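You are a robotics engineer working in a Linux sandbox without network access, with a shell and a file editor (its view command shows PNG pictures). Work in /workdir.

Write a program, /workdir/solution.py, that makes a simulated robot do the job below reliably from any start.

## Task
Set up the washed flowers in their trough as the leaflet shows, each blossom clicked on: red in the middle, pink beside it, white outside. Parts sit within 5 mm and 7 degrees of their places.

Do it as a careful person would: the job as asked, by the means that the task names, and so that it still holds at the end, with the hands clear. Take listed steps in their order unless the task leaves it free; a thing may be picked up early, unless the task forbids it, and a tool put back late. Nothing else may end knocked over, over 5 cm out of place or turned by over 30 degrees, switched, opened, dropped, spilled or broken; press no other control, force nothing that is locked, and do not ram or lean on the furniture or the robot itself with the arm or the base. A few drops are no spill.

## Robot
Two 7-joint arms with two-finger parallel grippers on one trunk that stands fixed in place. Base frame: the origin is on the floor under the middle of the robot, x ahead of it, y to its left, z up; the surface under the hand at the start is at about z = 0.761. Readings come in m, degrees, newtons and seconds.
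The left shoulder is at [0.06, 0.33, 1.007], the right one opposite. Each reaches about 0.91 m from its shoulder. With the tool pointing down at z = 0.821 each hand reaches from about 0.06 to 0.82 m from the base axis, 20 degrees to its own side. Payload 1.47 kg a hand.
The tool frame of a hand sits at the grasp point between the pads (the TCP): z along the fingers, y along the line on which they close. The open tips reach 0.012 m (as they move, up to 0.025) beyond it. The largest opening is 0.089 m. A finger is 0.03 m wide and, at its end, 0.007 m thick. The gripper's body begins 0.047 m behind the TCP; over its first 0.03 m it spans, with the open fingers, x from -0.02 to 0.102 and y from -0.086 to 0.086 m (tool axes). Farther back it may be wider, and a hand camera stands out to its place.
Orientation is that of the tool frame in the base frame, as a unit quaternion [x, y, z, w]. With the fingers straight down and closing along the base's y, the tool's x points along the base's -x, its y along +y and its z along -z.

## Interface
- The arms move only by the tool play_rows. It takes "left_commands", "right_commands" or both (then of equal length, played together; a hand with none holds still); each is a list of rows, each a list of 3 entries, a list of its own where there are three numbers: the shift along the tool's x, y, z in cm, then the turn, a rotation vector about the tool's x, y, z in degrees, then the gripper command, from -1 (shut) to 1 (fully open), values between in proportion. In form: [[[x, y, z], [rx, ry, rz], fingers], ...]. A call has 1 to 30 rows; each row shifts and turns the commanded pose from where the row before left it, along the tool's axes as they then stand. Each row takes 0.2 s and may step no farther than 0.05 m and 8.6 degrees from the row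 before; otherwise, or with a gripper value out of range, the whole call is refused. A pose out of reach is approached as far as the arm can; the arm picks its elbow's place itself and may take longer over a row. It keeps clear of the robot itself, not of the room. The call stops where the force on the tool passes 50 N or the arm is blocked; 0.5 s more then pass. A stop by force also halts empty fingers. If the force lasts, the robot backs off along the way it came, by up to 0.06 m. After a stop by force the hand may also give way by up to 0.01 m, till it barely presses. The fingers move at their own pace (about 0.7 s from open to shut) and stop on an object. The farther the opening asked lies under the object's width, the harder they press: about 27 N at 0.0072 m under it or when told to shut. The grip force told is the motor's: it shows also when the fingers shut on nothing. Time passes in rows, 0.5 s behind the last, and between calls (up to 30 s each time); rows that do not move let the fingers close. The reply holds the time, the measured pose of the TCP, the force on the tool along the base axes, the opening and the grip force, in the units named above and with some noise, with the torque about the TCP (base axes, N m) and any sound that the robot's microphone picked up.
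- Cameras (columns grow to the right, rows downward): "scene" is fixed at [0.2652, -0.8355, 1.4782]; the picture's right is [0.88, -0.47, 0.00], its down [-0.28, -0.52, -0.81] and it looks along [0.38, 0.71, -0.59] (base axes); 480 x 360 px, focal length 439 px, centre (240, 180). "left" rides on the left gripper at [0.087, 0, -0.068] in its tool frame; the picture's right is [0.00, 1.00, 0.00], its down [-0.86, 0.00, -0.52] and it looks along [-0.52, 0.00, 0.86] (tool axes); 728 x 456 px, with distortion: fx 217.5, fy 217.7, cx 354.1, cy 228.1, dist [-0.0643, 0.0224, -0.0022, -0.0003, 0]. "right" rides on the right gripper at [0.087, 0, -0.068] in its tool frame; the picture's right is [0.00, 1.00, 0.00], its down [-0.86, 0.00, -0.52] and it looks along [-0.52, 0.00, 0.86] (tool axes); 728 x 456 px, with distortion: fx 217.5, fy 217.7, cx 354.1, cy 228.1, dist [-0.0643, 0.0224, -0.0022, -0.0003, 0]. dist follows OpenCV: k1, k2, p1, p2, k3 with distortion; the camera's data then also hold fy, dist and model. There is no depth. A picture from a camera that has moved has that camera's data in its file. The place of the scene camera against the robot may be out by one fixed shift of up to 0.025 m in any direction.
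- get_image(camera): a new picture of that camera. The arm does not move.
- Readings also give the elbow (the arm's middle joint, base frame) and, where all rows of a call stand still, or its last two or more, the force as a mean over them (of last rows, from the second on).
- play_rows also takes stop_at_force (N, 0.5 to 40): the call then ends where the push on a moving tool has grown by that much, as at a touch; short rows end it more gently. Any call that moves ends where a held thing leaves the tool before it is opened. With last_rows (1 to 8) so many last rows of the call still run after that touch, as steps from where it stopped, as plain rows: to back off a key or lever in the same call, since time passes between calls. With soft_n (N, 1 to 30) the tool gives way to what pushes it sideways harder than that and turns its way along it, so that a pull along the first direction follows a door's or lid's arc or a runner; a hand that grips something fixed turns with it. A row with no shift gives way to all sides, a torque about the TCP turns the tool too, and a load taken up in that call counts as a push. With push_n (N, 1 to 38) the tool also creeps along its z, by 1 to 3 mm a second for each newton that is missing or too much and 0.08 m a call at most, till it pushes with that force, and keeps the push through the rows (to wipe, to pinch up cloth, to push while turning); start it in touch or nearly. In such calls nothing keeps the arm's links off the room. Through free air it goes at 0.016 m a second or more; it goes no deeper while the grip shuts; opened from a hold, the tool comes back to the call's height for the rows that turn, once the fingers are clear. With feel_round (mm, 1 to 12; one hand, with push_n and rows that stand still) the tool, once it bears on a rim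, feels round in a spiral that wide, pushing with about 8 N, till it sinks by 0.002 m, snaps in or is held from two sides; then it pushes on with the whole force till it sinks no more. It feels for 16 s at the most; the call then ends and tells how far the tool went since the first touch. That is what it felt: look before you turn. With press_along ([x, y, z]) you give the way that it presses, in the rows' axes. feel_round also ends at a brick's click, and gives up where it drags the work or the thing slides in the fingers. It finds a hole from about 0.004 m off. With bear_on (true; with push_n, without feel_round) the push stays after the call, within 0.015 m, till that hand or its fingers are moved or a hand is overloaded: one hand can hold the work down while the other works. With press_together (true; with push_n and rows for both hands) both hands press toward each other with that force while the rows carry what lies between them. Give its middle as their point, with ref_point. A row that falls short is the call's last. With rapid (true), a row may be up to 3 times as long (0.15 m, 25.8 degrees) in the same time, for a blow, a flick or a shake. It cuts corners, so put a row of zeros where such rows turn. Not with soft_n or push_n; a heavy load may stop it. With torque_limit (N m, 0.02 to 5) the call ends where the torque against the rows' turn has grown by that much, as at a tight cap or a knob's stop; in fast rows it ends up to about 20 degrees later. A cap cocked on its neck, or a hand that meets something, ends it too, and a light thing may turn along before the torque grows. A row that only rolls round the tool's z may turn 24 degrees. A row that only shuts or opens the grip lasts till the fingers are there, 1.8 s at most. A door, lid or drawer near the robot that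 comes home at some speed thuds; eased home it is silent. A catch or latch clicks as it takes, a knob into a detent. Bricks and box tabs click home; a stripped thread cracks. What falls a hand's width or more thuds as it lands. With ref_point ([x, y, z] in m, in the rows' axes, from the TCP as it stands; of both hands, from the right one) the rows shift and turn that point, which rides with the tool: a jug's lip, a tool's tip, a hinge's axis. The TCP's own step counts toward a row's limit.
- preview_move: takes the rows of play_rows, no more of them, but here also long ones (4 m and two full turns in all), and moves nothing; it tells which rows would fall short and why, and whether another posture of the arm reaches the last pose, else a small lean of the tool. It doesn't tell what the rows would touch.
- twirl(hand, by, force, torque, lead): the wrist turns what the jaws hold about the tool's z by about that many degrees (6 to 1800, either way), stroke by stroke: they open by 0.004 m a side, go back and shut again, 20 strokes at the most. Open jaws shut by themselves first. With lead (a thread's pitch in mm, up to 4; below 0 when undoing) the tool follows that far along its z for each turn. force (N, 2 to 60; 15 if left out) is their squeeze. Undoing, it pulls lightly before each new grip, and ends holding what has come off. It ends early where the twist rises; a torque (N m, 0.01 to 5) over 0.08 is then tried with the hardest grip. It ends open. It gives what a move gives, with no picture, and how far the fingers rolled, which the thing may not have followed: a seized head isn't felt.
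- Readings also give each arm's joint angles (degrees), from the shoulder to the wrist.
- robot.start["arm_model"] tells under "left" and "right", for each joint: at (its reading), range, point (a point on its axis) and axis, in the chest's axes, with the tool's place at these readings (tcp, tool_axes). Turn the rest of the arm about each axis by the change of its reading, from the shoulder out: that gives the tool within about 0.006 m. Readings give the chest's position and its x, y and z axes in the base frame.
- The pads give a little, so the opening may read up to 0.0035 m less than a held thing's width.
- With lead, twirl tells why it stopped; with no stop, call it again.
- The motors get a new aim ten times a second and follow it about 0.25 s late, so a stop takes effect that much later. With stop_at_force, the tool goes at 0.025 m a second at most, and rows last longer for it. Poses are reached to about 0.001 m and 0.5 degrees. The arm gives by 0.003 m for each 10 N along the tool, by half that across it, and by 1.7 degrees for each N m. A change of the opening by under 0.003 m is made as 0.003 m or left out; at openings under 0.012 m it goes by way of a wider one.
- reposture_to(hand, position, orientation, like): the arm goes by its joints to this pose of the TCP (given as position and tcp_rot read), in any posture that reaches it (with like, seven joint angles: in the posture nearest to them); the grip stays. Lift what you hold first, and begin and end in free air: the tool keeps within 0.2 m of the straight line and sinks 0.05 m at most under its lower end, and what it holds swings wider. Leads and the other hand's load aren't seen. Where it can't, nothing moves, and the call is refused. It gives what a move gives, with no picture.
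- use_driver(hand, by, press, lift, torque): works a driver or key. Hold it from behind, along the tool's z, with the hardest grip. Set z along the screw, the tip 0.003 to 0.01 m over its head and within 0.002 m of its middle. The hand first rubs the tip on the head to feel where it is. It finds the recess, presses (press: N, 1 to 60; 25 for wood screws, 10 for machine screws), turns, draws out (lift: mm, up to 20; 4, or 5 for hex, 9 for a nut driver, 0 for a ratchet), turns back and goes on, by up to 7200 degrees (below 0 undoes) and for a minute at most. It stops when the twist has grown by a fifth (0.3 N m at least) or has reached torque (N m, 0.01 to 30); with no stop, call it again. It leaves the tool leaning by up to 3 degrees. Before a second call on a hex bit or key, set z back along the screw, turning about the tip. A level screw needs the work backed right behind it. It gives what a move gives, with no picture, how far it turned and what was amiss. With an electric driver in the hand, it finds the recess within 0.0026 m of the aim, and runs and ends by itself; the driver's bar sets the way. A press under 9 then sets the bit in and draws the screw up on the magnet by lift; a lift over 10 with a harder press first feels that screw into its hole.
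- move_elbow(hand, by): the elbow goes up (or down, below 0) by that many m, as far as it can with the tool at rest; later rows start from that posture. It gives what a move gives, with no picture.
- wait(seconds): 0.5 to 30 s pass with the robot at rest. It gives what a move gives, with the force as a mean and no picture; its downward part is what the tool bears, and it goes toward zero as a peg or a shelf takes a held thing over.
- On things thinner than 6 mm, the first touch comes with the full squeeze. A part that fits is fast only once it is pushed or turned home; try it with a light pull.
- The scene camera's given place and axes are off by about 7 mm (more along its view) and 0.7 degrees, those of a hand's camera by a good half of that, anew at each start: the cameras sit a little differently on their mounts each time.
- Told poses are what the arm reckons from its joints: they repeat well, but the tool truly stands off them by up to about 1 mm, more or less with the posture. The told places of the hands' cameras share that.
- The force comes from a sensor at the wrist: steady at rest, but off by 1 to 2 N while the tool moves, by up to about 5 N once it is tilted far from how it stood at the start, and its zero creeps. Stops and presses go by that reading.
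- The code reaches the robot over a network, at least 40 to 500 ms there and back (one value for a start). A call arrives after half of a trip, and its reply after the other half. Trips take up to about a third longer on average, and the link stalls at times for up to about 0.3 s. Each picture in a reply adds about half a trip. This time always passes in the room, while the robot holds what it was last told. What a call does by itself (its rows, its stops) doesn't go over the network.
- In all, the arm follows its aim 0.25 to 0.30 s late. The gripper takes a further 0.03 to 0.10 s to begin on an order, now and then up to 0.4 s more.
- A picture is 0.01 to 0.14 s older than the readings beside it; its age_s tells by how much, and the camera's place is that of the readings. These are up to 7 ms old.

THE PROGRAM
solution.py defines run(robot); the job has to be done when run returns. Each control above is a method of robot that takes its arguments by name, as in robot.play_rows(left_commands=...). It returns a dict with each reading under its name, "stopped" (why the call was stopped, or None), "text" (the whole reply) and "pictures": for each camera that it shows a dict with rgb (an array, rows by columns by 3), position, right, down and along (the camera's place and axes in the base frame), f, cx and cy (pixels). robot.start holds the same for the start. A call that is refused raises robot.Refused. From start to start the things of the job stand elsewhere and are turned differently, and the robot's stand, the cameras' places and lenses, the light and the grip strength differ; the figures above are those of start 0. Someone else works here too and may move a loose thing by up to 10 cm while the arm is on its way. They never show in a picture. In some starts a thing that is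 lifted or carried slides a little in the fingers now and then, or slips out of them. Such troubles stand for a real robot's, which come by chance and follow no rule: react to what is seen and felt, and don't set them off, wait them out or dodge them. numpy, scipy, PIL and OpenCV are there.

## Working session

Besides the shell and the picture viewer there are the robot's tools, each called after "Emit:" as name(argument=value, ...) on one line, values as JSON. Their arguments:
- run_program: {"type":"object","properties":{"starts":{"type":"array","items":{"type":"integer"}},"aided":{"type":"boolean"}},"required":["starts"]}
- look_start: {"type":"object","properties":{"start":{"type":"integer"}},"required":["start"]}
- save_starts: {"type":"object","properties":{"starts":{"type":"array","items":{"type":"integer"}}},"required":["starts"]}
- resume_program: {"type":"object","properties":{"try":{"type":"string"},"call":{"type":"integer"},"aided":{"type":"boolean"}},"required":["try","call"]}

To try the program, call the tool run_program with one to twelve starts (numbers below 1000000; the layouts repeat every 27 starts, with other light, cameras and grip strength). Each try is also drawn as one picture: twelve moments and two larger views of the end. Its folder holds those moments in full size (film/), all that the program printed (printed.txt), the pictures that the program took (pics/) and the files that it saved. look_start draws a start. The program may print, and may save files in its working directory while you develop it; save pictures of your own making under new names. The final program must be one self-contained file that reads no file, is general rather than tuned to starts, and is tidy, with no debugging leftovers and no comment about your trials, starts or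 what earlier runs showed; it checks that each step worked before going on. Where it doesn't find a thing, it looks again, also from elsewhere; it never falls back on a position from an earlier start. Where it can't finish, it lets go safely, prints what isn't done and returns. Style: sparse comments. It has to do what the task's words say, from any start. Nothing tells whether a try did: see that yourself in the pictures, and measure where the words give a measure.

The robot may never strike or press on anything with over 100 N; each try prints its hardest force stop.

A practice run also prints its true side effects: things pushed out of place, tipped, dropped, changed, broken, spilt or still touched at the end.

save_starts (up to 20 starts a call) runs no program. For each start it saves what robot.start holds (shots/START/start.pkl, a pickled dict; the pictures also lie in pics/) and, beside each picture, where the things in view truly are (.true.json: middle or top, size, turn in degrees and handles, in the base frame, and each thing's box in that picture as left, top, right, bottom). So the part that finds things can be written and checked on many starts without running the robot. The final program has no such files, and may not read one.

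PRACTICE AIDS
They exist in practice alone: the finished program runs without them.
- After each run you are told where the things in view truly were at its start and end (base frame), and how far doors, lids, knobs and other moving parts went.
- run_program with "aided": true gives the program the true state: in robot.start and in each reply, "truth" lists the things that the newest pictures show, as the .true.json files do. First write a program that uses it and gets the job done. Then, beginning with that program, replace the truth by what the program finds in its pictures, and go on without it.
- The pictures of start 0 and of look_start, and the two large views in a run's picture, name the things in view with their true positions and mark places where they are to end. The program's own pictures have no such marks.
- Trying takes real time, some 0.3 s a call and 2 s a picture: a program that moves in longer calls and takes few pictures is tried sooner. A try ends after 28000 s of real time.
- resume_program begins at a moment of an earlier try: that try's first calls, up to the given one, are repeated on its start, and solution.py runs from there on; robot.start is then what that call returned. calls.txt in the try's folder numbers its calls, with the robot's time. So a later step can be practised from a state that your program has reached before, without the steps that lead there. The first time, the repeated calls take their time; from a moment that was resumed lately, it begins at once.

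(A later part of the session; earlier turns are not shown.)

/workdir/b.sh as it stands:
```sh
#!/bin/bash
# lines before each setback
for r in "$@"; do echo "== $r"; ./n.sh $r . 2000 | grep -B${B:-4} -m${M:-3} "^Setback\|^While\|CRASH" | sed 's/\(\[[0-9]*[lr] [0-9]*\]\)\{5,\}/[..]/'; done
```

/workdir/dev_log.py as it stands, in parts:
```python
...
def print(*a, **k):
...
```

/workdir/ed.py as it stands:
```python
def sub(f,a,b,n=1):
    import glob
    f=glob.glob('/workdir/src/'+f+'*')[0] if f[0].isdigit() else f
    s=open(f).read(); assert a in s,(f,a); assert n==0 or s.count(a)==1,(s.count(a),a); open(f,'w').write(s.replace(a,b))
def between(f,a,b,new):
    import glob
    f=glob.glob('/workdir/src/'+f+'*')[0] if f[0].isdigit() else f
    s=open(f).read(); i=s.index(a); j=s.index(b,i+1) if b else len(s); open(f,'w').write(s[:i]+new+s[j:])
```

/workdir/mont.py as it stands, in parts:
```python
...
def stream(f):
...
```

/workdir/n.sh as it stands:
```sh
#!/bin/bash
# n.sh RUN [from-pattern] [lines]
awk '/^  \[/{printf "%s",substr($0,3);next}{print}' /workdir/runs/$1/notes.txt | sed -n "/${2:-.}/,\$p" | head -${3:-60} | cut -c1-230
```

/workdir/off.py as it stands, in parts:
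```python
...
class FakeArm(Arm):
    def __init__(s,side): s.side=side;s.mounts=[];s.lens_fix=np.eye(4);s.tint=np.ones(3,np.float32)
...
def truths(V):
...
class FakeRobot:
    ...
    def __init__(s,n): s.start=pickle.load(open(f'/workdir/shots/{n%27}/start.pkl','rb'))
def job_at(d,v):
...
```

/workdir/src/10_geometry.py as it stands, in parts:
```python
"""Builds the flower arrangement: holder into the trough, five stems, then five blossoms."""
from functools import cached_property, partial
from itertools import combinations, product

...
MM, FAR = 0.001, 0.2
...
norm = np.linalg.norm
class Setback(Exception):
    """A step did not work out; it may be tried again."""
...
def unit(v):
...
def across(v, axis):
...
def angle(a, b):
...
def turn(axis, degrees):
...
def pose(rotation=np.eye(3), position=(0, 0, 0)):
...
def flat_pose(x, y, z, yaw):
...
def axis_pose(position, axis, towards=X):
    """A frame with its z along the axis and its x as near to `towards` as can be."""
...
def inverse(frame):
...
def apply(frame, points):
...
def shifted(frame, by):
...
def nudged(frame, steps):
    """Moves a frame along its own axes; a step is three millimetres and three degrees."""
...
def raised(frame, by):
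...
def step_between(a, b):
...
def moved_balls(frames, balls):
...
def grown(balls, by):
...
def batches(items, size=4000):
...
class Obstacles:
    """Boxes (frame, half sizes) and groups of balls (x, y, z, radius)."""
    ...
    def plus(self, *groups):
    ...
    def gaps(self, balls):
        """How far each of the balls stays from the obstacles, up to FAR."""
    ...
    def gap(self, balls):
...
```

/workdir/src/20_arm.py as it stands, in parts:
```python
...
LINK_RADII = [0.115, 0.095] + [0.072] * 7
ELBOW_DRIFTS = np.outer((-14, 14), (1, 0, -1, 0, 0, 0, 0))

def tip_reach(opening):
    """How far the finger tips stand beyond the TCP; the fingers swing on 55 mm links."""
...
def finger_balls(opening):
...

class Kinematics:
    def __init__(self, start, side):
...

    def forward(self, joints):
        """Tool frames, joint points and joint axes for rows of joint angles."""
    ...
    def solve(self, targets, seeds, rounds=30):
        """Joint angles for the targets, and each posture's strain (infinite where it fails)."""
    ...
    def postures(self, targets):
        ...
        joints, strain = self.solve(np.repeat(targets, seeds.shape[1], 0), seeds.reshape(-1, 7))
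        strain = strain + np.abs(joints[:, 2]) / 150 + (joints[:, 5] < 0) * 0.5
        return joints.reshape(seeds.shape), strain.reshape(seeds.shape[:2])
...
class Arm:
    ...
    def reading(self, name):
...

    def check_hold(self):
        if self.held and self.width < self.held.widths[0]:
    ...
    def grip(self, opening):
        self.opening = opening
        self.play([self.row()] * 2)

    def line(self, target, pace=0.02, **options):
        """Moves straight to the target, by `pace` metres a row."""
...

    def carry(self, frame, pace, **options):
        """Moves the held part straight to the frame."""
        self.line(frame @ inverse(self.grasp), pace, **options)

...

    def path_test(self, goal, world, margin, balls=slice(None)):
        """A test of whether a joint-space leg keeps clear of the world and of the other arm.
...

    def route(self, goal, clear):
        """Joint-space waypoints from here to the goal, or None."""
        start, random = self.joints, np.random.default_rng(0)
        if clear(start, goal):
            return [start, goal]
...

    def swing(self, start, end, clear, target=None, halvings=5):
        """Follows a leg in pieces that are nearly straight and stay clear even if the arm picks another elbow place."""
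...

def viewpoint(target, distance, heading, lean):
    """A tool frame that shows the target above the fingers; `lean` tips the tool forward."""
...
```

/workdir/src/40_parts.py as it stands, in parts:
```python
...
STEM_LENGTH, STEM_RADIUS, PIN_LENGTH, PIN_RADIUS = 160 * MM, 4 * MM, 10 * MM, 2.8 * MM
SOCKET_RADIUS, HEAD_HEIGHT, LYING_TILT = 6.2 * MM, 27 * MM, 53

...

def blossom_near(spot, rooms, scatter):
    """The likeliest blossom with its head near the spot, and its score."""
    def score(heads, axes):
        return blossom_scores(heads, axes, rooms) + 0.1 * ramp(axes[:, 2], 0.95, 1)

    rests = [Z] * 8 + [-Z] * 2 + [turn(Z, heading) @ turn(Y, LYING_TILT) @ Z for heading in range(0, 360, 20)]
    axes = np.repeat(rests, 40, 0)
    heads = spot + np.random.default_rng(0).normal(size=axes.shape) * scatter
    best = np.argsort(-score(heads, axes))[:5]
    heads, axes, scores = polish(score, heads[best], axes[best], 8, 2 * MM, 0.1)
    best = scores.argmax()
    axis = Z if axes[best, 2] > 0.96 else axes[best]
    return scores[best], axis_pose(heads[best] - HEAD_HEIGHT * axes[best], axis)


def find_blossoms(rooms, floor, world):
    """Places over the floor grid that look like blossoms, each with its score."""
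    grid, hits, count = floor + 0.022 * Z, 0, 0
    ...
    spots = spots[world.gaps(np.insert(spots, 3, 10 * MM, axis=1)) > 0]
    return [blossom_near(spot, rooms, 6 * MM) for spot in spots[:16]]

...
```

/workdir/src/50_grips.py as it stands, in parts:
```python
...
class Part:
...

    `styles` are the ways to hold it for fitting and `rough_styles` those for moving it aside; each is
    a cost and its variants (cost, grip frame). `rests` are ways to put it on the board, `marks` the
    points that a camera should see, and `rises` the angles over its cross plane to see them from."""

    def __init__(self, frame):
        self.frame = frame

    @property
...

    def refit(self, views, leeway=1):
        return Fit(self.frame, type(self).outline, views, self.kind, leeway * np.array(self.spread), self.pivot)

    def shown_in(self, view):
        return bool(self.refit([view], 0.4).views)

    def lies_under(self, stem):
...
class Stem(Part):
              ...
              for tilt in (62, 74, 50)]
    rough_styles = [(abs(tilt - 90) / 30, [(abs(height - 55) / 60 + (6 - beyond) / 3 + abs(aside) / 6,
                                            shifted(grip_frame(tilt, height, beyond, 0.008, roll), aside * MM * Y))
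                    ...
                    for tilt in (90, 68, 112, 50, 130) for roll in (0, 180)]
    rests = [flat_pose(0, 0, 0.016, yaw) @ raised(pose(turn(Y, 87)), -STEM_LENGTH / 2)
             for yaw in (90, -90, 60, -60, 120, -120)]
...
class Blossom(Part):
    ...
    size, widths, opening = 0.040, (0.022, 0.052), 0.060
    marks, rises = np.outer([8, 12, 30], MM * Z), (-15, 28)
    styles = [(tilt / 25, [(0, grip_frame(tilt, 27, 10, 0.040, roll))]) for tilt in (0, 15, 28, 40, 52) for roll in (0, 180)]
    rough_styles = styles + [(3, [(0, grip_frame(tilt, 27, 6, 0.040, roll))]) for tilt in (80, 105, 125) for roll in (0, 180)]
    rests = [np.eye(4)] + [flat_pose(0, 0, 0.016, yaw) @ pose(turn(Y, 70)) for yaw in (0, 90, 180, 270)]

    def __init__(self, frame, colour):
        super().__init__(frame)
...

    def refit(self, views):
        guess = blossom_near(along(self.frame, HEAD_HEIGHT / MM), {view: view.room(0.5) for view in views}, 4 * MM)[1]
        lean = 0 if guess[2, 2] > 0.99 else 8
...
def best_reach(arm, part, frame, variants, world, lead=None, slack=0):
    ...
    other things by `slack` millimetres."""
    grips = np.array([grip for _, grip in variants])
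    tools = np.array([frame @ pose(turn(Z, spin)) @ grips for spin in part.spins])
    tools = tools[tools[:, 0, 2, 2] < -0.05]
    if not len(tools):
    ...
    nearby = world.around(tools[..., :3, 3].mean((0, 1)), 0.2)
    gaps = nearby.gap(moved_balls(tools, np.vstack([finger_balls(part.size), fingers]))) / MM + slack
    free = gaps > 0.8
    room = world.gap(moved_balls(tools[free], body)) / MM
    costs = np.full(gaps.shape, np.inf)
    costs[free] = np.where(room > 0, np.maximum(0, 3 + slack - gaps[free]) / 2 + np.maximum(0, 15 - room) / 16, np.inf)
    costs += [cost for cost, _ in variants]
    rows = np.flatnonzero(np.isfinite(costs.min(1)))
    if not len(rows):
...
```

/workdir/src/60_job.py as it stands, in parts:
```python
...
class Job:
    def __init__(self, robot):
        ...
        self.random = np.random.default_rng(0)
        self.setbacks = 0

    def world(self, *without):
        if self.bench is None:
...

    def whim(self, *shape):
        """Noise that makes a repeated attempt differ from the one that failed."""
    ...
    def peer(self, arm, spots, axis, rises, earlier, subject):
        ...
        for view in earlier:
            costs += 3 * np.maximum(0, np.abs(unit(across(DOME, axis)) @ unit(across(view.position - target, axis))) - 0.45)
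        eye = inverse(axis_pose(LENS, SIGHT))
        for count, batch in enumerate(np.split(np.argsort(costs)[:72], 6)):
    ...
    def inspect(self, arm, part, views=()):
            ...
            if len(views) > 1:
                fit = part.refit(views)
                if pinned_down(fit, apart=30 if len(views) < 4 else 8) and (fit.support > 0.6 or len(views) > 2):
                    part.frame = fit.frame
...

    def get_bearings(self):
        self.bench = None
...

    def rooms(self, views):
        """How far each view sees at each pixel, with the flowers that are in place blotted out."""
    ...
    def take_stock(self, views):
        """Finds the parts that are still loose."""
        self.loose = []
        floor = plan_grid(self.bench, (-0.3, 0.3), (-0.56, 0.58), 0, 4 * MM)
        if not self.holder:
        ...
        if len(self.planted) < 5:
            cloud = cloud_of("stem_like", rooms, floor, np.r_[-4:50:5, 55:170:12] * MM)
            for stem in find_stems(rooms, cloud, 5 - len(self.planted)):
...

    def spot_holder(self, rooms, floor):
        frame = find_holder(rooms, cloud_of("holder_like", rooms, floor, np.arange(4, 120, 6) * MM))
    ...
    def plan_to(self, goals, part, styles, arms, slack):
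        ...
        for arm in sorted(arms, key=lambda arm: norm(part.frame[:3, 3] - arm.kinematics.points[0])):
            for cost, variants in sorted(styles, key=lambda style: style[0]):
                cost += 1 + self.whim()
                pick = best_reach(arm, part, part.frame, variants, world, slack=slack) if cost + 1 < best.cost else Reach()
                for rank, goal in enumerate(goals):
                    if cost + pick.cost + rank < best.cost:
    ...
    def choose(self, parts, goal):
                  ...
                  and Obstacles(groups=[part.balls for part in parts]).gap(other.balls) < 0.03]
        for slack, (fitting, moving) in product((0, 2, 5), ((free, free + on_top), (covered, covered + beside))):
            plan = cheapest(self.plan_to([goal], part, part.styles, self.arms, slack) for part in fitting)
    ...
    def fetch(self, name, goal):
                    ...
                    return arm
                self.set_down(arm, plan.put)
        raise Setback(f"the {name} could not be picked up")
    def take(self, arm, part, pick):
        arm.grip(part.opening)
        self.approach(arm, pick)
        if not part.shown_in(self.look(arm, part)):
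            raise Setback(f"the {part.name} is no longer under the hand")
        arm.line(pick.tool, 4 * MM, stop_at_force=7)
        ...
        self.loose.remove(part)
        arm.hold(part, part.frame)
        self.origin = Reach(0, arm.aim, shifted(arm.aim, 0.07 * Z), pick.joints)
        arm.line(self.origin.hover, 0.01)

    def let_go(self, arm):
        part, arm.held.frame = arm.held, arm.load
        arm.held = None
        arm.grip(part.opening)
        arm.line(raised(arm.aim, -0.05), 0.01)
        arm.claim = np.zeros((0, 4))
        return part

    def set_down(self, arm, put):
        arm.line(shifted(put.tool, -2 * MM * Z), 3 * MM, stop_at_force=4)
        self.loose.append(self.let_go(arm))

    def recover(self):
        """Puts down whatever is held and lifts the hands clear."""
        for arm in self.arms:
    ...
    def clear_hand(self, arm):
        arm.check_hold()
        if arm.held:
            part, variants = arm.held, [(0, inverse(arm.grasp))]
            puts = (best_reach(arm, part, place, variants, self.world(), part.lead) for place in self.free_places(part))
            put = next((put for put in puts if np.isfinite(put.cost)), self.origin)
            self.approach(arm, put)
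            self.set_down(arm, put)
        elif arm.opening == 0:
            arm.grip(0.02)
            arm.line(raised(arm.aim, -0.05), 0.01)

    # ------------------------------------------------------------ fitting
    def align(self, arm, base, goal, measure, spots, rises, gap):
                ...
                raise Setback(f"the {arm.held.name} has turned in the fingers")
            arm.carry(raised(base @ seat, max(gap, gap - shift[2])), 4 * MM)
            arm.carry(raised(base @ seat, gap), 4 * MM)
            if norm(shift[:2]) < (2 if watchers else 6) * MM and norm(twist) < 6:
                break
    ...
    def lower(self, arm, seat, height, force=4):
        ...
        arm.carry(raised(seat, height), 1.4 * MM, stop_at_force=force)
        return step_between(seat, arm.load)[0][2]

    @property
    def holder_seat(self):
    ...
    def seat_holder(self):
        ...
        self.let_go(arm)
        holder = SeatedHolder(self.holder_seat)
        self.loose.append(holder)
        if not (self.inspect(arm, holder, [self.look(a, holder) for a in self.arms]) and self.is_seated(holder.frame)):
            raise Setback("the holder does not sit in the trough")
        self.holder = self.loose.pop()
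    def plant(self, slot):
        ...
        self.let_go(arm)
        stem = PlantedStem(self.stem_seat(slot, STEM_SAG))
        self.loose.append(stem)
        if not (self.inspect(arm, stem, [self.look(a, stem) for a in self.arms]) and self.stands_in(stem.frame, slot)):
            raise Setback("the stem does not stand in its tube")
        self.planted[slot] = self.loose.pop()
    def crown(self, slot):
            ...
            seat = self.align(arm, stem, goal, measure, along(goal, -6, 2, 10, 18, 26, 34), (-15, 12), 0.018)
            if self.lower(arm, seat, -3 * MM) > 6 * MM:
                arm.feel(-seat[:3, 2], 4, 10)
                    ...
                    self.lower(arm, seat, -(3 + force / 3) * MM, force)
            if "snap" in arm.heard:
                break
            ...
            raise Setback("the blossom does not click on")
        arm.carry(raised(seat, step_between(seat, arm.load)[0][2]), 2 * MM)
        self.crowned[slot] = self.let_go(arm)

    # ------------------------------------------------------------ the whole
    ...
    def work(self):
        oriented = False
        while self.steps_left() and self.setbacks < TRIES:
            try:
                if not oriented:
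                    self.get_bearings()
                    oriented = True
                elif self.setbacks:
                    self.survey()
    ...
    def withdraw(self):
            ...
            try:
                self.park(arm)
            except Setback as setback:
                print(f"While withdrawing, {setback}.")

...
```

View /workdir/v/a.png

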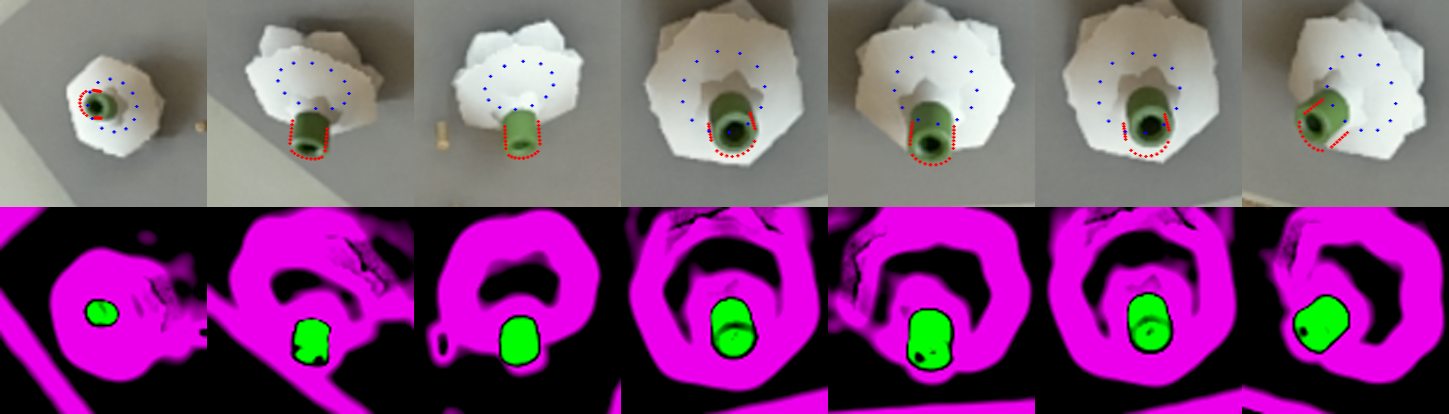

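```bash
cd /workdir && cp -r src src_015 && cat > e.py <<'E'
from ed import *
sub('10','from itertools import combinations, product','from itertools import combinations, groupby, product')
sub('20','ELBOW_DRIFTS = ','ROOMY = 0.06  # with less room than this the hand is steered row by row\nELBOW_DRIFTS = ')
between('20','    def line(self','    def carry(self','''    def trace(self, frames, **options):
        """Moves the tool through the frames, one a row; False if it is stopped on the way."""
        for batch in batches(frames, 30):
            rows = [self.row(*step_between(a, b)) for a, b in zip([self.aim, *batch], batch)]
            self.aim = batch[-1]
            self.play(rows, **options)
            if self.readings["stopped"]:
                return False
        shift, twist = step_between(self.frame, self.aim)
        short = max(norm(shift) / MM, norm(twist))
        if short > 4 and norm(self.reading("contact_force")) < 5:
            self.aim = self.frame
            if short > 12:
                raise Setback(f"the {self.side} arm fell short")
        return True

    def line(self, target, pace=0.02, **options):
        """Moves straight to the target, by `pace` metres a row."""
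        shift, twist = step_between(self.aim, target)
        count = int(max(norm(shift) / pace, norm(twist) / 5)) + 1
        return self.trace(nudged(self.aim, np.linspace(0, [*shift / MM, *twist], count + 1)[1:]), **options)

''')
sub('20','        self.line(frame @ inverse(self.grasp), pace, **options)','        return self.line(frame @ inverse(self.grasp), pace, **options)')
between('20','    def path_test(self','    def route(self','''    def gaps(self, joints, world):
        """How far each ball stays from the world and from the other arm, for rows of joint angles."""
        return world.plus(*grown(self.other.balls(), 0.01)).gaps(self.balls(joints))

    def hand_room(self, joints, world):
        return self.gaps(joints, world)[:, :-len(LINK_RADII)].min(1)

''')
between('20','    def route(self','        if clear(start, goal)','''    def route(self, goal, world):
        """Joint-space waypoints from here to the goal, or None."""
        def clear(a, b):
            path = leg(a, b)
            return all((self.gaps(part, world) > wanted).all() for part in (path[len(path) // 8::4], path))

        start, random = self.joints, np.random.default_rng(0)
        wanted = np.minimum(0.018, self.gaps([start, goal], world).min(0) - 0.002)
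''')
sub('20','class Kinematics:','''def leg(a, b):
    return np.linspace(a, b, int(np.abs(b - a).max() / 3) + 3)


class Kinematics:''')
between('20','    def swing(self','def viewpoint','''    def creep(self, path, world, fix):
        """Steers the tool along a joint-space path, the slower the less room it has."""
        frames = self.kinematics.forward(path)[0]
        sweep = norm(np.diff(self.balls(path)[:, :-len(LINK_RADII), :3], axis=0), axis=2).max(1)
        twist = np.array([norm(step_between(a, b)[1]) for a, b in zip(frames, frames[1:])])
        pace = np.clip(self.hand_room(path[1:], world) / 2, 5 * MM, 0.035)
        rows = np.r_[0, np.cumsum(np.maximum(sweep / pace, twist / 7))]
        marks = np.linspace(0, rows[-1], int(rows[-1]) + 2)
        frames = self.kinematics.forward(np.transpose([np.interp(marks, rows, joint) for joint in path.T]))[0] @ fix
        shift, twist = step_between(frames[0], self.aim)
        return self.trace(nudged(frames, np.linspace([*shift / MM, *twist], 0, len(frames)))[1:])

    def swing(self, path, world, fix):
        """Covers a roomy path by the joints, in pieces that are nearly straight and stay roomy at any elbow place."""
        frames = self.kinematics.forward(np.linspace(self.joints, path[-1], 9))[0] @ fix
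        bulge = frames[:, :3, 3] - np.linspace(frames[0, :3, 3], frames[-1, :3, 3], 9)
        ends = [path[-1], *self.kinematics.solve([frames[-1]] * 2, path[-1] + ELBOW_DRIFTS, 8)[0]]
        if (norm(bulge, axis=1).max() < 0.1 and bulge[:, 2].min() > -0.03
                and all(self.hand_room(leg(self.joints, end), world).min() > 0.8 * ROOMY for end in ends)):
            with suppress(self.robot.Refused):
                return self.reposture(path[-1], frames[-1])
        if len(path) < 12:
            return self.creep(path, world, fix)
        return self.swing(path[:len(path) // 2 + 1], world, fix) and self.swing(path[len(path) // 2:], world, fix)

    def reposture(self, joints, target):
        reply = self.robot.reposture_to(hand=self.side, position=target[:3, 3].tolist(), like=joints.tolist(),
                                        orientation=Rotation.from_matrix(target[:3, :3]).as_quat().tolist())
        self.aim = target
        self.note(reply, reply["stopped"])
        return not reply["stopped"]

    def travel(self, target, joints, world):
        """Goes to the target in the given posture; False if there is no clear way."""
        stops = self.route(joints, world)
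        if not stops:
            return False
        path = np.vstack([leg(a, b) for a, b in zip(stops, stops[1:])])
        fix = inverse(self.kinematics.forward(joints)[0][0]) @ target
        room = self.hand_room(path, world)
        roomy, first = ndimage.binary_opening(np.minimum(room[:-1], room[1:]) > ROOMY, np.ones(8)), 0
        for swinging, steps in groupby(roomy):
            last = first + len(list(steps))
            if not (self.swing if swinging else self.creep)(path[first:last + 1], world, fix):
                raise Setback(f"the {self.side} arm was stopped on its way")
            first = last
        return True


''')
sub('10','from functools','from contextlib import suppress\nfrom functools')
E
python e.py; python - <<'E'
from off import *
R=pickle.load(open('repo.pkl','rb'));Q=np.array([r[4] for r in R]);print(np.percentile(Q,[0,.5,2,98,99.5,100],axis=0))
K={s:Kinematics(FakeRobot(130).start,s) for s in('left','right')};E=[]
for c in stream('runs/015_start130/calls.pkl'):
    r=c['state']['readings']
    for s in K: E.append(np.r_[[norm(x) for x in step_between(K[s].forward(r[s+'_joint angles'])[0][0],pose(Rotation.from_quat(r[s+'_tcp_rot']).as_matrix(),r[s+'_position']))]]*[1e3,1])
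print(np.percentile(E,[50,100],axis=0))
E
```

```text
[[-103.1   -71.7   -73.      5.4  -151.6   -72.3  -169.5 ]
 [ -31.94  -36.5   -45.09   34.78 -141.34   13.51 -153.99]
 [ -24.17  -23.97  -17.75   57.1  -126.     25.53 -150.6 ]
 [  61.1    46.6    17.5   153.    110.15   96.87  142.8 ]
 [  68.14   54.84   35.63  158.24  143.64  106.09  150.64]
 [  88.6    72.2    98.6   175.    160.6   139.8   169.7 ]]
[[0.61 0.1 ]
 [1.44 0.25]]
```

```bash
cd /workdir && cat > e.py <<'E'
from ed import *
sub('20',' + (joints[:, 5] < 0) * 0.5',' + np.where(joints[:, 5] < 8, np.inf, 0)')
# blossoms that lie face down
between('40','def blossom_near','def find_blossoms','''def blossom_near(spot, rooms, scatter):
    """The likeliest blossom with its middle near the spot, and its score."""
    def score(middles, axes):
        return (blossom_scores(middles + (HEAD_HEIGHT - MIDDLE_HEIGHT) * axes, axes, rooms)
                + 0.1 * ramp(np.abs(axes[:, 2]), 0.95, 1) - 0.2 * ramp(np.abs(middles[:, 2] - spot[2]), 5 * MM, 0.03))

    rests = [Z] * 8 + [-Z] * 4 + [turn(Z, heading) @ turn(Y, LYING_TILT) @ Z for heading in range(0, 360, 20)]
    axes = np.repeat(rests, 40, 0)
    middles = spot + np.random.default_rng(0).normal(size=axes.shape) * scatter * [1.2, 1.2, 0.7]
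    best = np.argsort(-score(middles, axes))[:6]
    middles, axes, scores = polish(score, middles[best], axes[best], 8, 2 * MM, 0.1)
    best = scores.argmax()
    axis = axes[best] * (Z if abs(axes[best, 2]) > 0.96 else 1)
    return scores[best], axis_pose(middles[best] - MIDDLE_HEIGHT * axes[best], axis)


''')
sub('40','SOCKET_RADIUS, HEAD_HEIGHT, LYING_TILT = 6.2 * MM, 27 * MM, 53','SOCKET_RADIUS, MIDDLE_HEIGHT, HEAD_HEIGHT, LYING_TILT = 6.2 * MM, 20 * MM, 27 * MM, 53')
sub('40','blossom_near(spot, rooms, 6 * MM) for spot in spots[:16]','blossom_near(spot - 4 * MM * Z, rooms, 7 * MM) for spot in spots[:16]')
between('50','    rough_styles = styles + [(3,','    def __init__(self, frame, colour)','''    rough_styles = styles + [(3, [((27 - height) / 10, grip_frame(tilt, height, beyond, 0.040, roll))
                                  for height, beyond in ((27, 6), (21, 6), (17, 5))])
                             for tilt in (80, 105, 120, 135) for roll in (0, 180)]
    rests = [np.eye(4)] + [flat_pose(0, 0, height, yaw) @ pose(turn(Y, tilt))
                           for height, tilt in ((0.015, 68), (0.022, 84)) for yaw in (0, 90, 180, 270)]

''')
between('50','    def refit(self, views):\n        guess = blossom_near','    def shown_in(self, view):\n        return (view.at("petal','''    def refit(self, views, leeway=1):
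        guess = blossom_near(along(self.frame, 20), {view: view.room(0.5) for view in views}, leeway * 4 * MM)[1]
        lean = 0 if abs(guess[2, 2]) > 0.99 else 8
        return Fit(guess, socket_outline, views, "green", [3, 3, 3, lean, lean, 0], 6 * MM)

''')
sub('50','''    marks, rises = np.outer([8, 12, 30], MM * Z), (-15, 28)''','''    marks, rises = np.outer([8, 12, 30], MM * Z), (-35, 28)''')
# dodges
sub('50','''    `styles` are the ways to hold it for fitting and `rough_styles` those for moving it aside; each is
    a cost and its variants (cost, grip frame). `rests` are ways to put it on the board, `marks` the
    points that a camera should see, and `rises` the angles over its cross plane to see them from."""
''','''    `styles` are the ways to hold it for fitting and `rough_styles` those for moving it aside; each is
    a cost and its variants (cost, grip frame). `dodges` are offsets of the hand in a tight spot that the
    closing fingers make good. `rests` are ways to put it on the board, `marks` the points that a camera
    should see, and `rises` the angles over its cross plane to see them from."""

    dodges = [(0, np.eye(4))]
''')
between('50','    rough_styles = [(abs(tilt - 90) / 30','    rests = [flat_pose(0, 0, 0.016, yaw) @ raised','''    rough_styles = [(abs(tilt - 90) / 30, [(abs(height - 55) / 60 + (6 - beyond) / 3, grip_frame(tilt, height, beyond, 0.008, roll))
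                                           for height in (55, 40, 25, 10, 0, 156, 163) for beyond in (6, 3)
                                           if height < 100 or tilt <= 90])
                    for tilt in (90, 68, 112, 50, 130) for roll in (0, 180)]
    dodges = [(abs(aside) / 6 + abs(skew) / 15, flat_pose(0, aside * MM, 0, skew)) for aside in (0, 3, -3) for skew in (0, 12, -12)]
''')
between('50','    grips = np.array([grip for _, grip in variants])','    tools = tools[tools','''    options = [(cost + extra, grip, dodge) for cost, grip in variants for extra, dodge in part.dodges[:None if slack else 1]]
    prices, grips, dodges = map(np.array, zip(*options))
    tools = np.array([frame @ pose(turn(Z, spin)) @ grips @ dodges for spin in part.spins])
''')
between('50','    gaps = nearby.gap(','    rows = np.flat','''    gaps = nearby.gap(moved_balls(tools, np.vstack([finger_balls(part.size), fingers]))) / MM
    free = gaps > 0.8 - slack
    room = world.gap(moved_balls(tools[free], body)) / MM
    costs = np.where(free, prices + np.maximum(0, 3 - gaps) / 2 + np.minimum(0, gaps) ** 2, np.inf)
    costs[free] += np.where(room > 0, np.maximum(0, 15 - room) / 16, np.inf)
''')
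sub('60','''            for cost, variants in sorted(styles, key=lambda style: style[0]):
                cost += 1 + self.whim()
''','''            for cost, variants in sorted(styles, key=lambda style: style[0]):
                cost += 1 + self.whim()
                variants = [(extra + abs(self.whim()), grip) for extra, grip in variants]
''')
sub('60','product((0, 2, 5), (','product((0, 0.5, 2.5, 5), (')
sub('60','''        arm.grip(part.opening)
        self.approach(arm, pick)
''','''        self.approach(arm, pick)
        arm.grip(part.opening)
''')
sub('60','''        arm.hold(part, part.frame)
''','''        arm.hold(part, pick.tool @ inverse(pick.grip))
''')
between('60','    def let_go(self','    def recover(self','''    def let_go(self, arm):
        part, arm.held = arm.held, None
        part.frame = arm.frame @ arm.grasp
        arm.release(part.opening)

    def set_down(self, arm, tool):
        arm.line(shifted(tool, -2 * MM * Z), 3 * MM, stop_at_force=4)
        self.loose.append(arm.held)
        self.let_go(arm)

''')
sub('60','self.set_down(arm, plan.put)','self.set_down(arm, plan.put.tool)')
sub('60','self.set_down(arm, put)','self.set_down(arm, put.tool)')
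sub('60','''            arm.grip(0.02)
            arm.line(raised(arm.aim, -0.05), 0.01)
''','''            arm.release(arm.width + 0.016)
''')
sub('20','''        self.opening = opening
        self.play([self.row()] * 2)
''','''        if opening != self.opening:
            self.opening = opening
            self.play([self.row()] * 2)

    def release(self, opening):
        """Takes off any push, opens the fingers and draws back."""
        if norm(step_between(self.frame, self.aim)[0]) > 2 * MM:
            self.line(self.frame, 4 * MM)
        self.grip(opening)
        self.line(raised(self.aim, -0.05), 0.01)
        self.claim = np.zeros((0, 4))
''')
sub('60','''            arm.carry(raised(base @ seat, max(gap, gap - shift[2])), 4 * MM)
            arm.carry(raised(base @ seat, gap), 4 * MM)
            if norm''','''            if not all(arm.carry(raised(base @ seat, height), 4 * MM, stop_at_force=5)
                       for height in (max(gap, gap - shift[2]), gap)):
                arm.carry(raised(arm.load, 0.01), 4 * MM)
            elif norm''')
sub('60','''        return step_between(seat, arm.load)[0][2]

    @property''','''        return arm.height_over(seat)

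    @property''')
sub('20','''    def check_hold(self):''','''    def height_over(self, seat):
        """How far the held part truly stands over the seat."""
        return step_between(seat, self.frame @ self.grasp)[0][2]

    def check_hold(self):''')
between('60','            if self.lower(arm, seat, -3 * MM) > 6','            if "snap" in arm.heard:','''            if self.lower(arm, seat, -5 * MM) > 6 * MM:
                arm.feel(-seat[:3, 2], 4, 10)
            for force in (12, 24, 36) if -4 * MM < arm.height_over(seat) < 6 * MM else ():
                if "snap" not in arm.heard:
                    self.lower(arm, seat, (2 - 0.8 * force) * MM, force)
''')
sub('60','''        arm.carry(raised(seat, step_between(seat, arm.load)[0][2]), 2 * MM)
        self.crowned[slot] = self.let_go(arm)
''','''        self.crowned[slot] = arm.held
        self.let_go(arm)
''')
sub('60','''        self.let_go(arm)
        holder = SeatedHolder(self.holder_seat)
        self.loose.append(holder)
''','''        holder = SeatedHolder(self.holder_seat)
        self.loose.append(holder)
        self.let_go(arm)
''')
sub('60','''        self.let_go(arm)
        stem = PlantedStem(self.stem_seat(slot, STEM_SAG))
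        self.loose.append(stem)
''','''        stem = PlantedStem(self.stem_seat(slot, STEM_SAG))
        self.loose.append(stem)
        self.let_go(arm)
''')
sub('60','''            costs += 3 * np.maximum(0, np.abs(unit(across(DOME, axis)) @ unit(across(view.position - target, axis))) - 0.45)
''','''            way = unit(view.position - target)
            costs += 3 * np.maximum(0, np.abs(unit(across(DOME, axis)) @ unit(across(way, axis))) - 0.45) + 2 * (DOME @ way > 0.97)
''')
sub('60','fit = part.refit(views)\n','fit = part.refit(views, len(views) - 1)\n')
# the bench is found anew in every survey
between('60','    def world(self','    def whim(self','''    def fitted(self):
        return [part for part in (self.holder, *self.planted.values(), *self.crowned.values()) if part]

    def world(self, *without):
        if self.bench is None:
            return Obstacles([block((250, 1400), (-1000, 1000), (0, 900)), block((700, 1400), (-1000, 1000), (0, 1050))])
        return Obstacles([(self.bench @ frame, half) for frame, half in FURNITURE],
                         [part.balls for part in self.loose + self.fitted() if part not in without])

''')
between('60','    def get_bearings(self','    def rooms(self','''    def place_bench(self, frame):
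        for part in self.fitted():
            part.frame = frame @ inverse(self.bench) @ part.frame
        self.bench = frame

    def get_bearings(self):
        """Finds the bench from high up, then calibrates both hand cameras on a tour of it."""
        self.park(self.right)
        spot = np.array([0.58, 0.12, SURFACE]) + self.whim(3) * [0.08, 0.15, 0]
        self.go(self.left, [viewpoint(spot, 0.39, heading, lean) for lean in (5, 20) for heading in (5, 20)])
        frame = find_bench(self.left.look(), SURFACE)
        if frame is None:
            raise Setback("the trough was not found")
        self.place_bench(frame)
        tours = {arm: self.tour(arm, with_fingers=True) for arm in self.arms}
        for arm, views in tours.items():
            calibrate(arm, views)
            balance(arm, views, self.bench)
        self.take_stock([view for views in tours.values() for view in views if view.opening < 0.015])

    def survey(self):
        self.take_stock(self.tour(self.left) + self.tour(self.right))

    def spot_trough(self, views):
        close = [view for view in views if norm(view.position - self.bench[:3, 3]) < 0.37]
        hiders = Obstacles(groups=[part.balls for part in self.fitted()])
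        fit = Fit(self.bench, trough_outline, close, "light", [6, 6, 8, 0, 0, 2], hiders=hiders)
        self.oriented = pinned_down(fit)
        if not self.oriented:
            raise Setback("the trough was not seen clearly")
        self.place_bench(fit.frame)

''')
sub('60','''        self.loose = []
        floor =''','''        self.spot_trough(views)
        self.loose = []
        floor =''')
between('60','''            cloud = cloud_of("stem_like"''','    def spot_holder','''            self.spot_stems(rooms, floor)
        self.spot_blossoms(rooms, floor)

    def spot_stems(self, rooms, floor):
        cloud = cloud_of("stem_like", rooms, floor, np.r_[-4:50:5, 55:170:12] * MM)
        seats = {slot: self.stem_seat(slot, STEM_SAG) for slot in range(5) if self.holder}
        for stem in find_stems(rooms, cloud, 5 - len(self.planted)):
            slot = next((slot for slot, seat in seats.items() if same_stem(stem, seat)), None)
            if slot is None:
                self.loose.append(Stem(stem))
            elif slot not in self.planted:
                self.planted[slot] = PlantedStem(PlantedStem(seats[slot]).refit(nearest(rooms, stem)).frame)

''')
sub('60','''        oriented = False
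        while''','''        while''')
sub('60','''                if not oriented:
                    self.get_bearings()
                    oriented = True
''','''                if not self.oriented:
                    self.get_bearings()
''')
sub('60','        self.setbacks = 0\n\n    def fitted','        self.oriented, self.setbacks = False, 0\n\n    def fitted')
sub('60','''            try:
                self.park(arm)
''','''            try:
                if arm.held:
                    self.set_down(arm, shifted(arm.aim, (self.bench[2, 3] - arm.aim[2, 3]) * Z))
                self.park(arm)
''')
E
python e.py; cat > t25.py <<'E'
from off import *
import os
from multiprocessing import Pool
def one(d):
    L=stream(f'runs/{d}/log2.pkl');T=[i for i,e in enumerate(L) if e['tag'][0]=='overlook'];G=[]
    for i in T:
        if not G or (L[i]['side']=='left' and L[G[-1][-1]]['side']=='right'): G.append([])
        G[-1].append(i)
    out=[]
    for g in G[:int(os.environ.get('N',9))]:
        V=views(d,only=set(g)|{g[-1]+1});W=[V[i] for i in g];J=job_at(d,W[-1]);B=J.bench;t=time.time()
        if J.holder: J.holder=SeatedHolder(J.holder.frame)
        try: J.take_stock(W)
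        except Setback as s: out.append(f'{d[9:]} {g[0]} {s}');continue
        TT=truths(W)
        def off(p):
            c=along(p.frame,{"stem":80,"holder":38}.get(p.name,19));e=[norm(c-t["centre"]) for t in TT if t["name"].endswith(p.name)]
            return str(round(min(e)*1e3) if e else '?')+(f'/{angle(p.frame[:3,2],Z):.0f}' if 'blos' in p.name and p.frame[2,2]<.99 else '')
        out.append(f"{d[9:]} {g[0]} "+(f"b{norm(J.bench[:3,3]-B[:3,3])*1e3:.1f} P{len(J.planted)} " if g[0]>5 else '')+' '.join(p.name[0]+off(p) for p in J.loose))
    return out
if __name__=='__main__':
    for o in Pool(2).map(one,[d for d in sorted(os.listdir('runs')) if d.startswith(tuple(sys.argv[1:]))],1): print(' | '.join(o))
E
time python t25.py 015_start1{10,19,27,28,29,32,33}
```

```text
110 1 h1 s2 s2 s2 s2 s2 p4 r4 w2 w4 p4 | 110 67 b1.2 P4 s2 p5 w4 r4 p3 w5 | 110 85 b1.5 P4 s2 p4 r3 w3 p3 w4 | 110 103 b0.6 P4 s2 p3 p8 r3 w2 w4 | 110 121 b1.0 P4 s2 p2 r5 w3 p3 w5 | 110 140 b1.2 P4 s2 p4 r3 w14 w3 p11 | 110 158 b1.0 P4 s2 p3 r3 w3 p3 w5
119 1 h1 s1 s2 s2 s2 s2 p4 w4 w4/17 p3 r4 | 119 45 b0.9 P1 s2 s2 s3 s2 p3 p3 w4 w5 r3 | 119 70 b0.6 P1 s2 s8 s2 s4 p4 w4 p6/17 w4 r5 | 119 95 b0.9 P1 s2 s3 s1 s2 w4 p3 p8/67 r9 w5 | 119 173 b0.5 P5 w3 w3 p6 | 119 196 b1.0 P5 w4 w4 p6 | 119 231 b0.7 P5 w4
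127 1 h1 s1 s2 s1 s1 s1 r3 w3 w3 p3 p2
128 1 h1 s1 s1 s2 s10 s1 p3 r2 w3 w5 p4 | 128 51 b0.6 P2 s1 s1 s1 p4 w3 r3 w3 p4 | 128 88 b0.5 P4 s1 w2 r3 w4 p2 p4
129 1 h1 s7 s1 s2 s1 s0 p5 w1 r3 p3 w5
132 1 h1 s1 s1 s0 s2 s1 p4 w1 w5 p2 r7 | 132 95 b0.4 P5 w2 w4/180 | 132 114 b0.9 P5 w9/180 | 132 129 b1.1 P5 w5/180 | 132 148 b0.7 P5 w5/180 | 132 165 b0.6 P5 w5/180 | 132 180 b0.4 P5 w5/180 | 132 195 b1.1 P5 w4/180
133 1 h1 s1 s1 s1 s1 s2 p3 p3 r3 w3 w5 | 133 43 b1.2 P1 s1 s1 s0 s0 r5 p4 w3 p4 w3
real	1m24.398s
user	2m37.179s
sys	0m0.503s
```

```bash
cd /workdir && cat > t26.py <<'E'
from off import *
def show(J,p,t): print(p.arm.side,p.aside,round(p.cost,1),'slack',p.slack,'tilt',round(angle(p.pick.grip[:3,2],-Z)),'tip',apply(p.pick.grip,(0,0,tip_reach(p.part.size)))*1e3,'lean',round(angle(p.pick.tool[:3,2],-Z)),round(angle(p.put.tool[:3,2],-Z)),'put tilt',round(angle((p.put.tool@inverse(p.pick.grip))[:3,2],Z)),'gap',round(J.world(p.part).gap(moved_balls(p.pick.tool,finger_balls(p.part.opening)))*1e3,1),round(time.time()-t,1),'s')
for d,g,name,slot in(('015_start132',range(114,129),'white blossom',4),('015_start132',range(165,180),'white blossom',4),('015_start110',range(67,82),'stem',4)):
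    V=views(d,only=set(g));W=[V[i] for i in g];J=job_at(d,W[-1]);J.take_stock(W)
    for sb in(0,2):
        J.setbacks=sb;t=time.time()
        goal=raised(J.stem_seat(slot),STEM_SLIDE) if name=='stem' else raised(J.planted[slot].frame,.15)
        try: show(J,J.choose([p for p in J.loose if p.name==name],goal),t)
        except Setback as s: print(s)
E
python t26.py
```

```text
right True 20.4 slack 5 tilt 135 tip [ 3.54  0.   20.54] lean 45 67 put tilt 68 gap -0.9 1.0 s
left True 20.8 slack 5 tilt 135 tip [ 3.54  0.   20.54] lean 45 67 put tilt 68 gap -0.9 1.0 s
right True 8.5 slack 0 tilt 135 tip [ 3.54  0.   20.54] lean 45 67 put tilt 68 gap 4.1 0.7 s
right True 9.8 slack 0 tilt 135 tip [ 3.54  0.   20.54] lean 45 67 put tilt 68 gap 4.1 0.7 s
left True 6.3 slack 0.5 tilt 90 tip [ 3.  0. 10.] lean 5 10 put tilt 87 gap 0.7 10.2 s
left True 6.6 slack 0.5 tilt 90 tip [ 3.  0. 10.] lean 5 3 put tilt 87 gap 0.7 9.9 s
```

```bash
cd /workdir && cat > e.py <<'E'
from ed import *
sub('50','[:None if slack else 1]','[:None if slack > 1 else 1]')
sub('60','product((0, 0.5, 2.5, 5), (','product((0, 1.5, 5), (')
E
python e.py; cat src/*.py dev_log.py > solution.py; rm -rf runs/012_* runs/016_* runs/017_* runs/018_*; df -h . | tail -1
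```

```text
/dev/vda        252G  3.3G   78G   4% /
```

Emit:
resume_program(try="015_start132", call=1, aided=true)

```text
start 132: the program ran to its end; ended at 1383 s after 594 calls; force stops 0; side effects: none; picture: runs/019_start132/film.png
truly, at the start (base frame, m): stem holder middle [0.481, 0.083, 0.804], turned -55.0 degrees; leafy stem middle [0.588, 0.19, 0.778], turned 96.0 degrees; leafy stem middle [0.593, 0.251, 0.796], turned -97.0 degrees; leafy stem middle [0.686, 0.385, 0.773], turned 27.0 degrees; leafy stem middle [0.429, 0.266, 0.772], turned -71.0 degrees; leafy stem middle [0.471, 0.389, 0.777], turned -157.0 degrees; white blossom middle [0.644, -0.192, 0.785], turned -86.0 degrees; pink blossom middle [0.58, -0.243, 0.785], turned 141.0 degrees; red blossom middle [0.631, -0.331, 0.777], turned -150.0 degrees; pink blossom middle [0.653, -0.094, 0.785], turned 179.0 degrees; white blossom middle [0.467, -0.278, 0.785], turned 148.0 degrees; tall wardrobe door middle [0.567, 0.912, 1.019], turned to 0.0 degrees (shut 0.0, open 100.0); flower trough middle [0.621, 0.057, 0.788], turned -86.0 degrees; flower board middle [0.561, 0.053, 0.777], turned -86.0 degrees
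truly, at the end (base frame, m): stem holder middle [0.62, 0.057, 0.81], turned -86.0 degrees; leafy stem middle [0.621, 0.057, 0.888], turned 21.0 degrees; leafy stem middle [0.626, -0.029, 0.863], turned 18.0 degrees; leafy stem middle [0.617, 0.101, 0.877], turned 57.0 degrees; leafy stem middle [0.615, 0.143, 0.863], turned -46.0 degrees; leafy stem middle [0.624, 0.013, 0.877], turned 79.0 degrees; white blossom middle [0.613, 0.179, 0.945], turned 6.0 degrees; pink blossom middle [0.615, 0.122, 0.964], turned 63.0 degrees; red blossom middle [0.621, 0.057, 0.977], turned -131.0 degrees; pink blossom middle [0.626, -0.007, 0.964], turned -177.0 degrees; white blossom middle [0.629, -0.065, 0.945], turned -175.0 degrees; flower board middle [0.562, 0.053, 0.777], turned -86.0 degrees
truly, parts that move: tall wardrobe door turns from 0 (shut) to 100 (open) degrees: 0 at the start, 0 to 0 on the way, 0 at the end
the fingers did not get hold of the white blossom. the white blossom slipped out of the fingers. The flowers are set up.
real 1369 cpu 123 views 152 MB 257
```

```bash
cd /workdir && B=7 ./b.sh 019_start132; python mv.py 019; grep -c reposture runs/019_start132/calls.txt; grep -c play_rows runs/019_start132/calls.txt; ./n.sh 019_start132 . 2000 | grep -B1 "^Done" | grep -o "[0-9]*\]  fit\|^Done.*" | tr '\n' ' '
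```

```text
== 019_start132
  stop l 1048.2 None snap 0.0448
  lower -0.8 12
Done: outer left white blossom.
  choose white blossom [-120.5 -320.0 33.3 -120.5 -320.0 6.3] right ASIDE [7.8 2.1 0.7] call 460
[122r 1062][123r 1067]  fit102 socket [-0.8 2.6 -1.5 0.0 0.0 0.0] 0.68 122,123
[124r 1075]  stop r 1083.0 the held thing left the tool  0.0244
  took right white blossom 0.0244 tilt 135 tip [3.5 0.0 20.5] call 471
Setback: the white blossom slipped out of the fingers.
132 aside 6 60:stem[-107, 24, 12] 72:stem[-124, 28, 12] 102:blos[-118, -322, 19] 144:blos[-101, -89, 16] 147:blos[-134, -1, 19]
91
352
159]  fit Done: holder in the trough. 223]  fit Done: middle stem. 295]  fit Done: inner left stem. 356]  fit Done: inner right stem. 461]  fit Done: outer left stem. 578]  fit Done: outer right stem. Done: middle red blossom. Done: inner left pink blossom. Done: inner right pink blossom. Done: outer left white blossom. Done: outer right white blossom. 
```

```bash
cd /workdir && ./n.sh 019_start132 "Done: inner right pink" 60 | sed 's/\(\[[0-9]*[lr] [0-9]*\]\)\{5,\}/[..]/' | grep -v "fit.* pin\|lower"; python mont.py 019_start132 102 124 144 146; python cl.py 019_start132 1074 1090
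```

```text
Done: inner right pink blossom.
  choose white blossom [-176.8 -321.9 0.8 -176.8 -321.9 27.8] left  [2.7 0.9 0.3] call 373
[100l 867][101l 875]  fit83 socket [-1.7 3.7 -0.7 -0.0 0.0 0.0] 0.82 100,101
[102l 890]Setback: the fingers did not get hold of the white blossom.
[..]  stock w5 w6
  choose white blossom [5.7 -246.8 2.9 5.7 -246.8 29.9] left  [3.6 1.3 0.4] call 430
[117l 987][118l 993]  fit99 socket [-0.3 -2.0 1.8 0.0 -0.0 0.0] 0.84 117,118
[119l 1006]  took left white blossom 0.0448 tilt 28 tip [4.7 0.0 18.2] call 444
[120r 1030][121r 1040]  fit100 socket [-0.2 0.0 -1.2 0.8 -0.8 0.0] 0.98 120,121
  stop l 1046.1 touch  0.0448
  stop l 1048.2 None snap 0.0448
Done: outer left white blossom.
  choose white blossom [-120.5 -320.0 33.3 -120.5 -320.0 6.3] right ASIDE [7.8 2.1 0.7] call 460
[122r 1062][123r 1067]  fit102 socket [-0.8 2.6 -1.5 0.0 0.0 0.0] 0.68 122,123
[124r 1075]  stop r 1083.0 the held thing left the tool  0.0244
  took right white blossom 0.0244 tilt 135 tip [3.5 0.0 20.5] call 471
Setback: the white blossom slipped out of the fingers.
[..]  fit103 trough [-0.5 -0.0 0.4 -0.0 0.0 0.2] 0.88 126,128,133,134,137
  stock w4
  choose white blossom [-122.2 -320.2 35.3 -122.2 -320.2 8.3] right ASIDE [7.8 1.8 1.4] call 514
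[139r 1180][140r 1184]  fit118 socket [-1.8 3.4 0.7 0.0 -0.0 -0.0] 0.64 139,140
  choose white blossom [-118.9 -321.0 30.1 -118.9 -321.0 3.1] left ASIDE [12.2 5.6 1.6] call 519
[141l 1200][142l 1210]  fit119 socket [1.6 -3.3 -2.2 -0.0 0.0 0.0] 0.66 141,142
[143l 1220]  took left white blossom 0.0352 tilt 135 tip [3.5 0.0 20.5] call 534
  choose white blossom [-111.0 -90.3 14.5 -86.0 -90.3 24.6] right ASIDE [5.9 0.6 0.5] call 539
[144r 1259][145r 1266]  fit120 socket [4.1 -1.4 -7.3 -10.5 -2.3 -0.0] 0.88 144,145
[146r 1277]  took right white blossom 0.0352 tilt 80 tip [5.9 0.0 26.0] call 553
  stop r 1293.4 touch  0.0352
  choose white blossom [-134.5 0.1 0.6 -134.5 0.0 27.6] right  [2.5 0.7 0.8] call 557
[147r 1307][148r 1314]  fit121 socket [3.9 -2.0 -4.9 0.0 -0.0 -0.0] 0.84 147,148
[149r 1320]  took right white blossom 0.034 tilt 0 tip [0.0 0.0 17.0] call 568
[150l 1343][151l 1355]  fit122 socket [0.9 0.2 1.1 -2.7 2.5 0.0] 0.98 150,151
  stop r 1361.2 touch  0.0444
  stop r 1363.7 None snap 0.0444
Done: outer right white blossom.
469 1079.1 play r at [-130, -315, 28] F [0, 0, 0] 0.0599   
470 1080.9 play r at [-130, -314, 28] F [-1, 0, 3] 0.0348   
471 1083.0 play r at [-130, -315, 93] F [0, 0, 0] 0.0244  stopped in row 8 (right hand): the held thing left the tool; 
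472 1089.8 play r at [-107, -71, 42] F [0, 0, 0] 0.0   
473 1091.1 play r at [-107, -71, 42] F [0, 0, 0] 0.0159   
```

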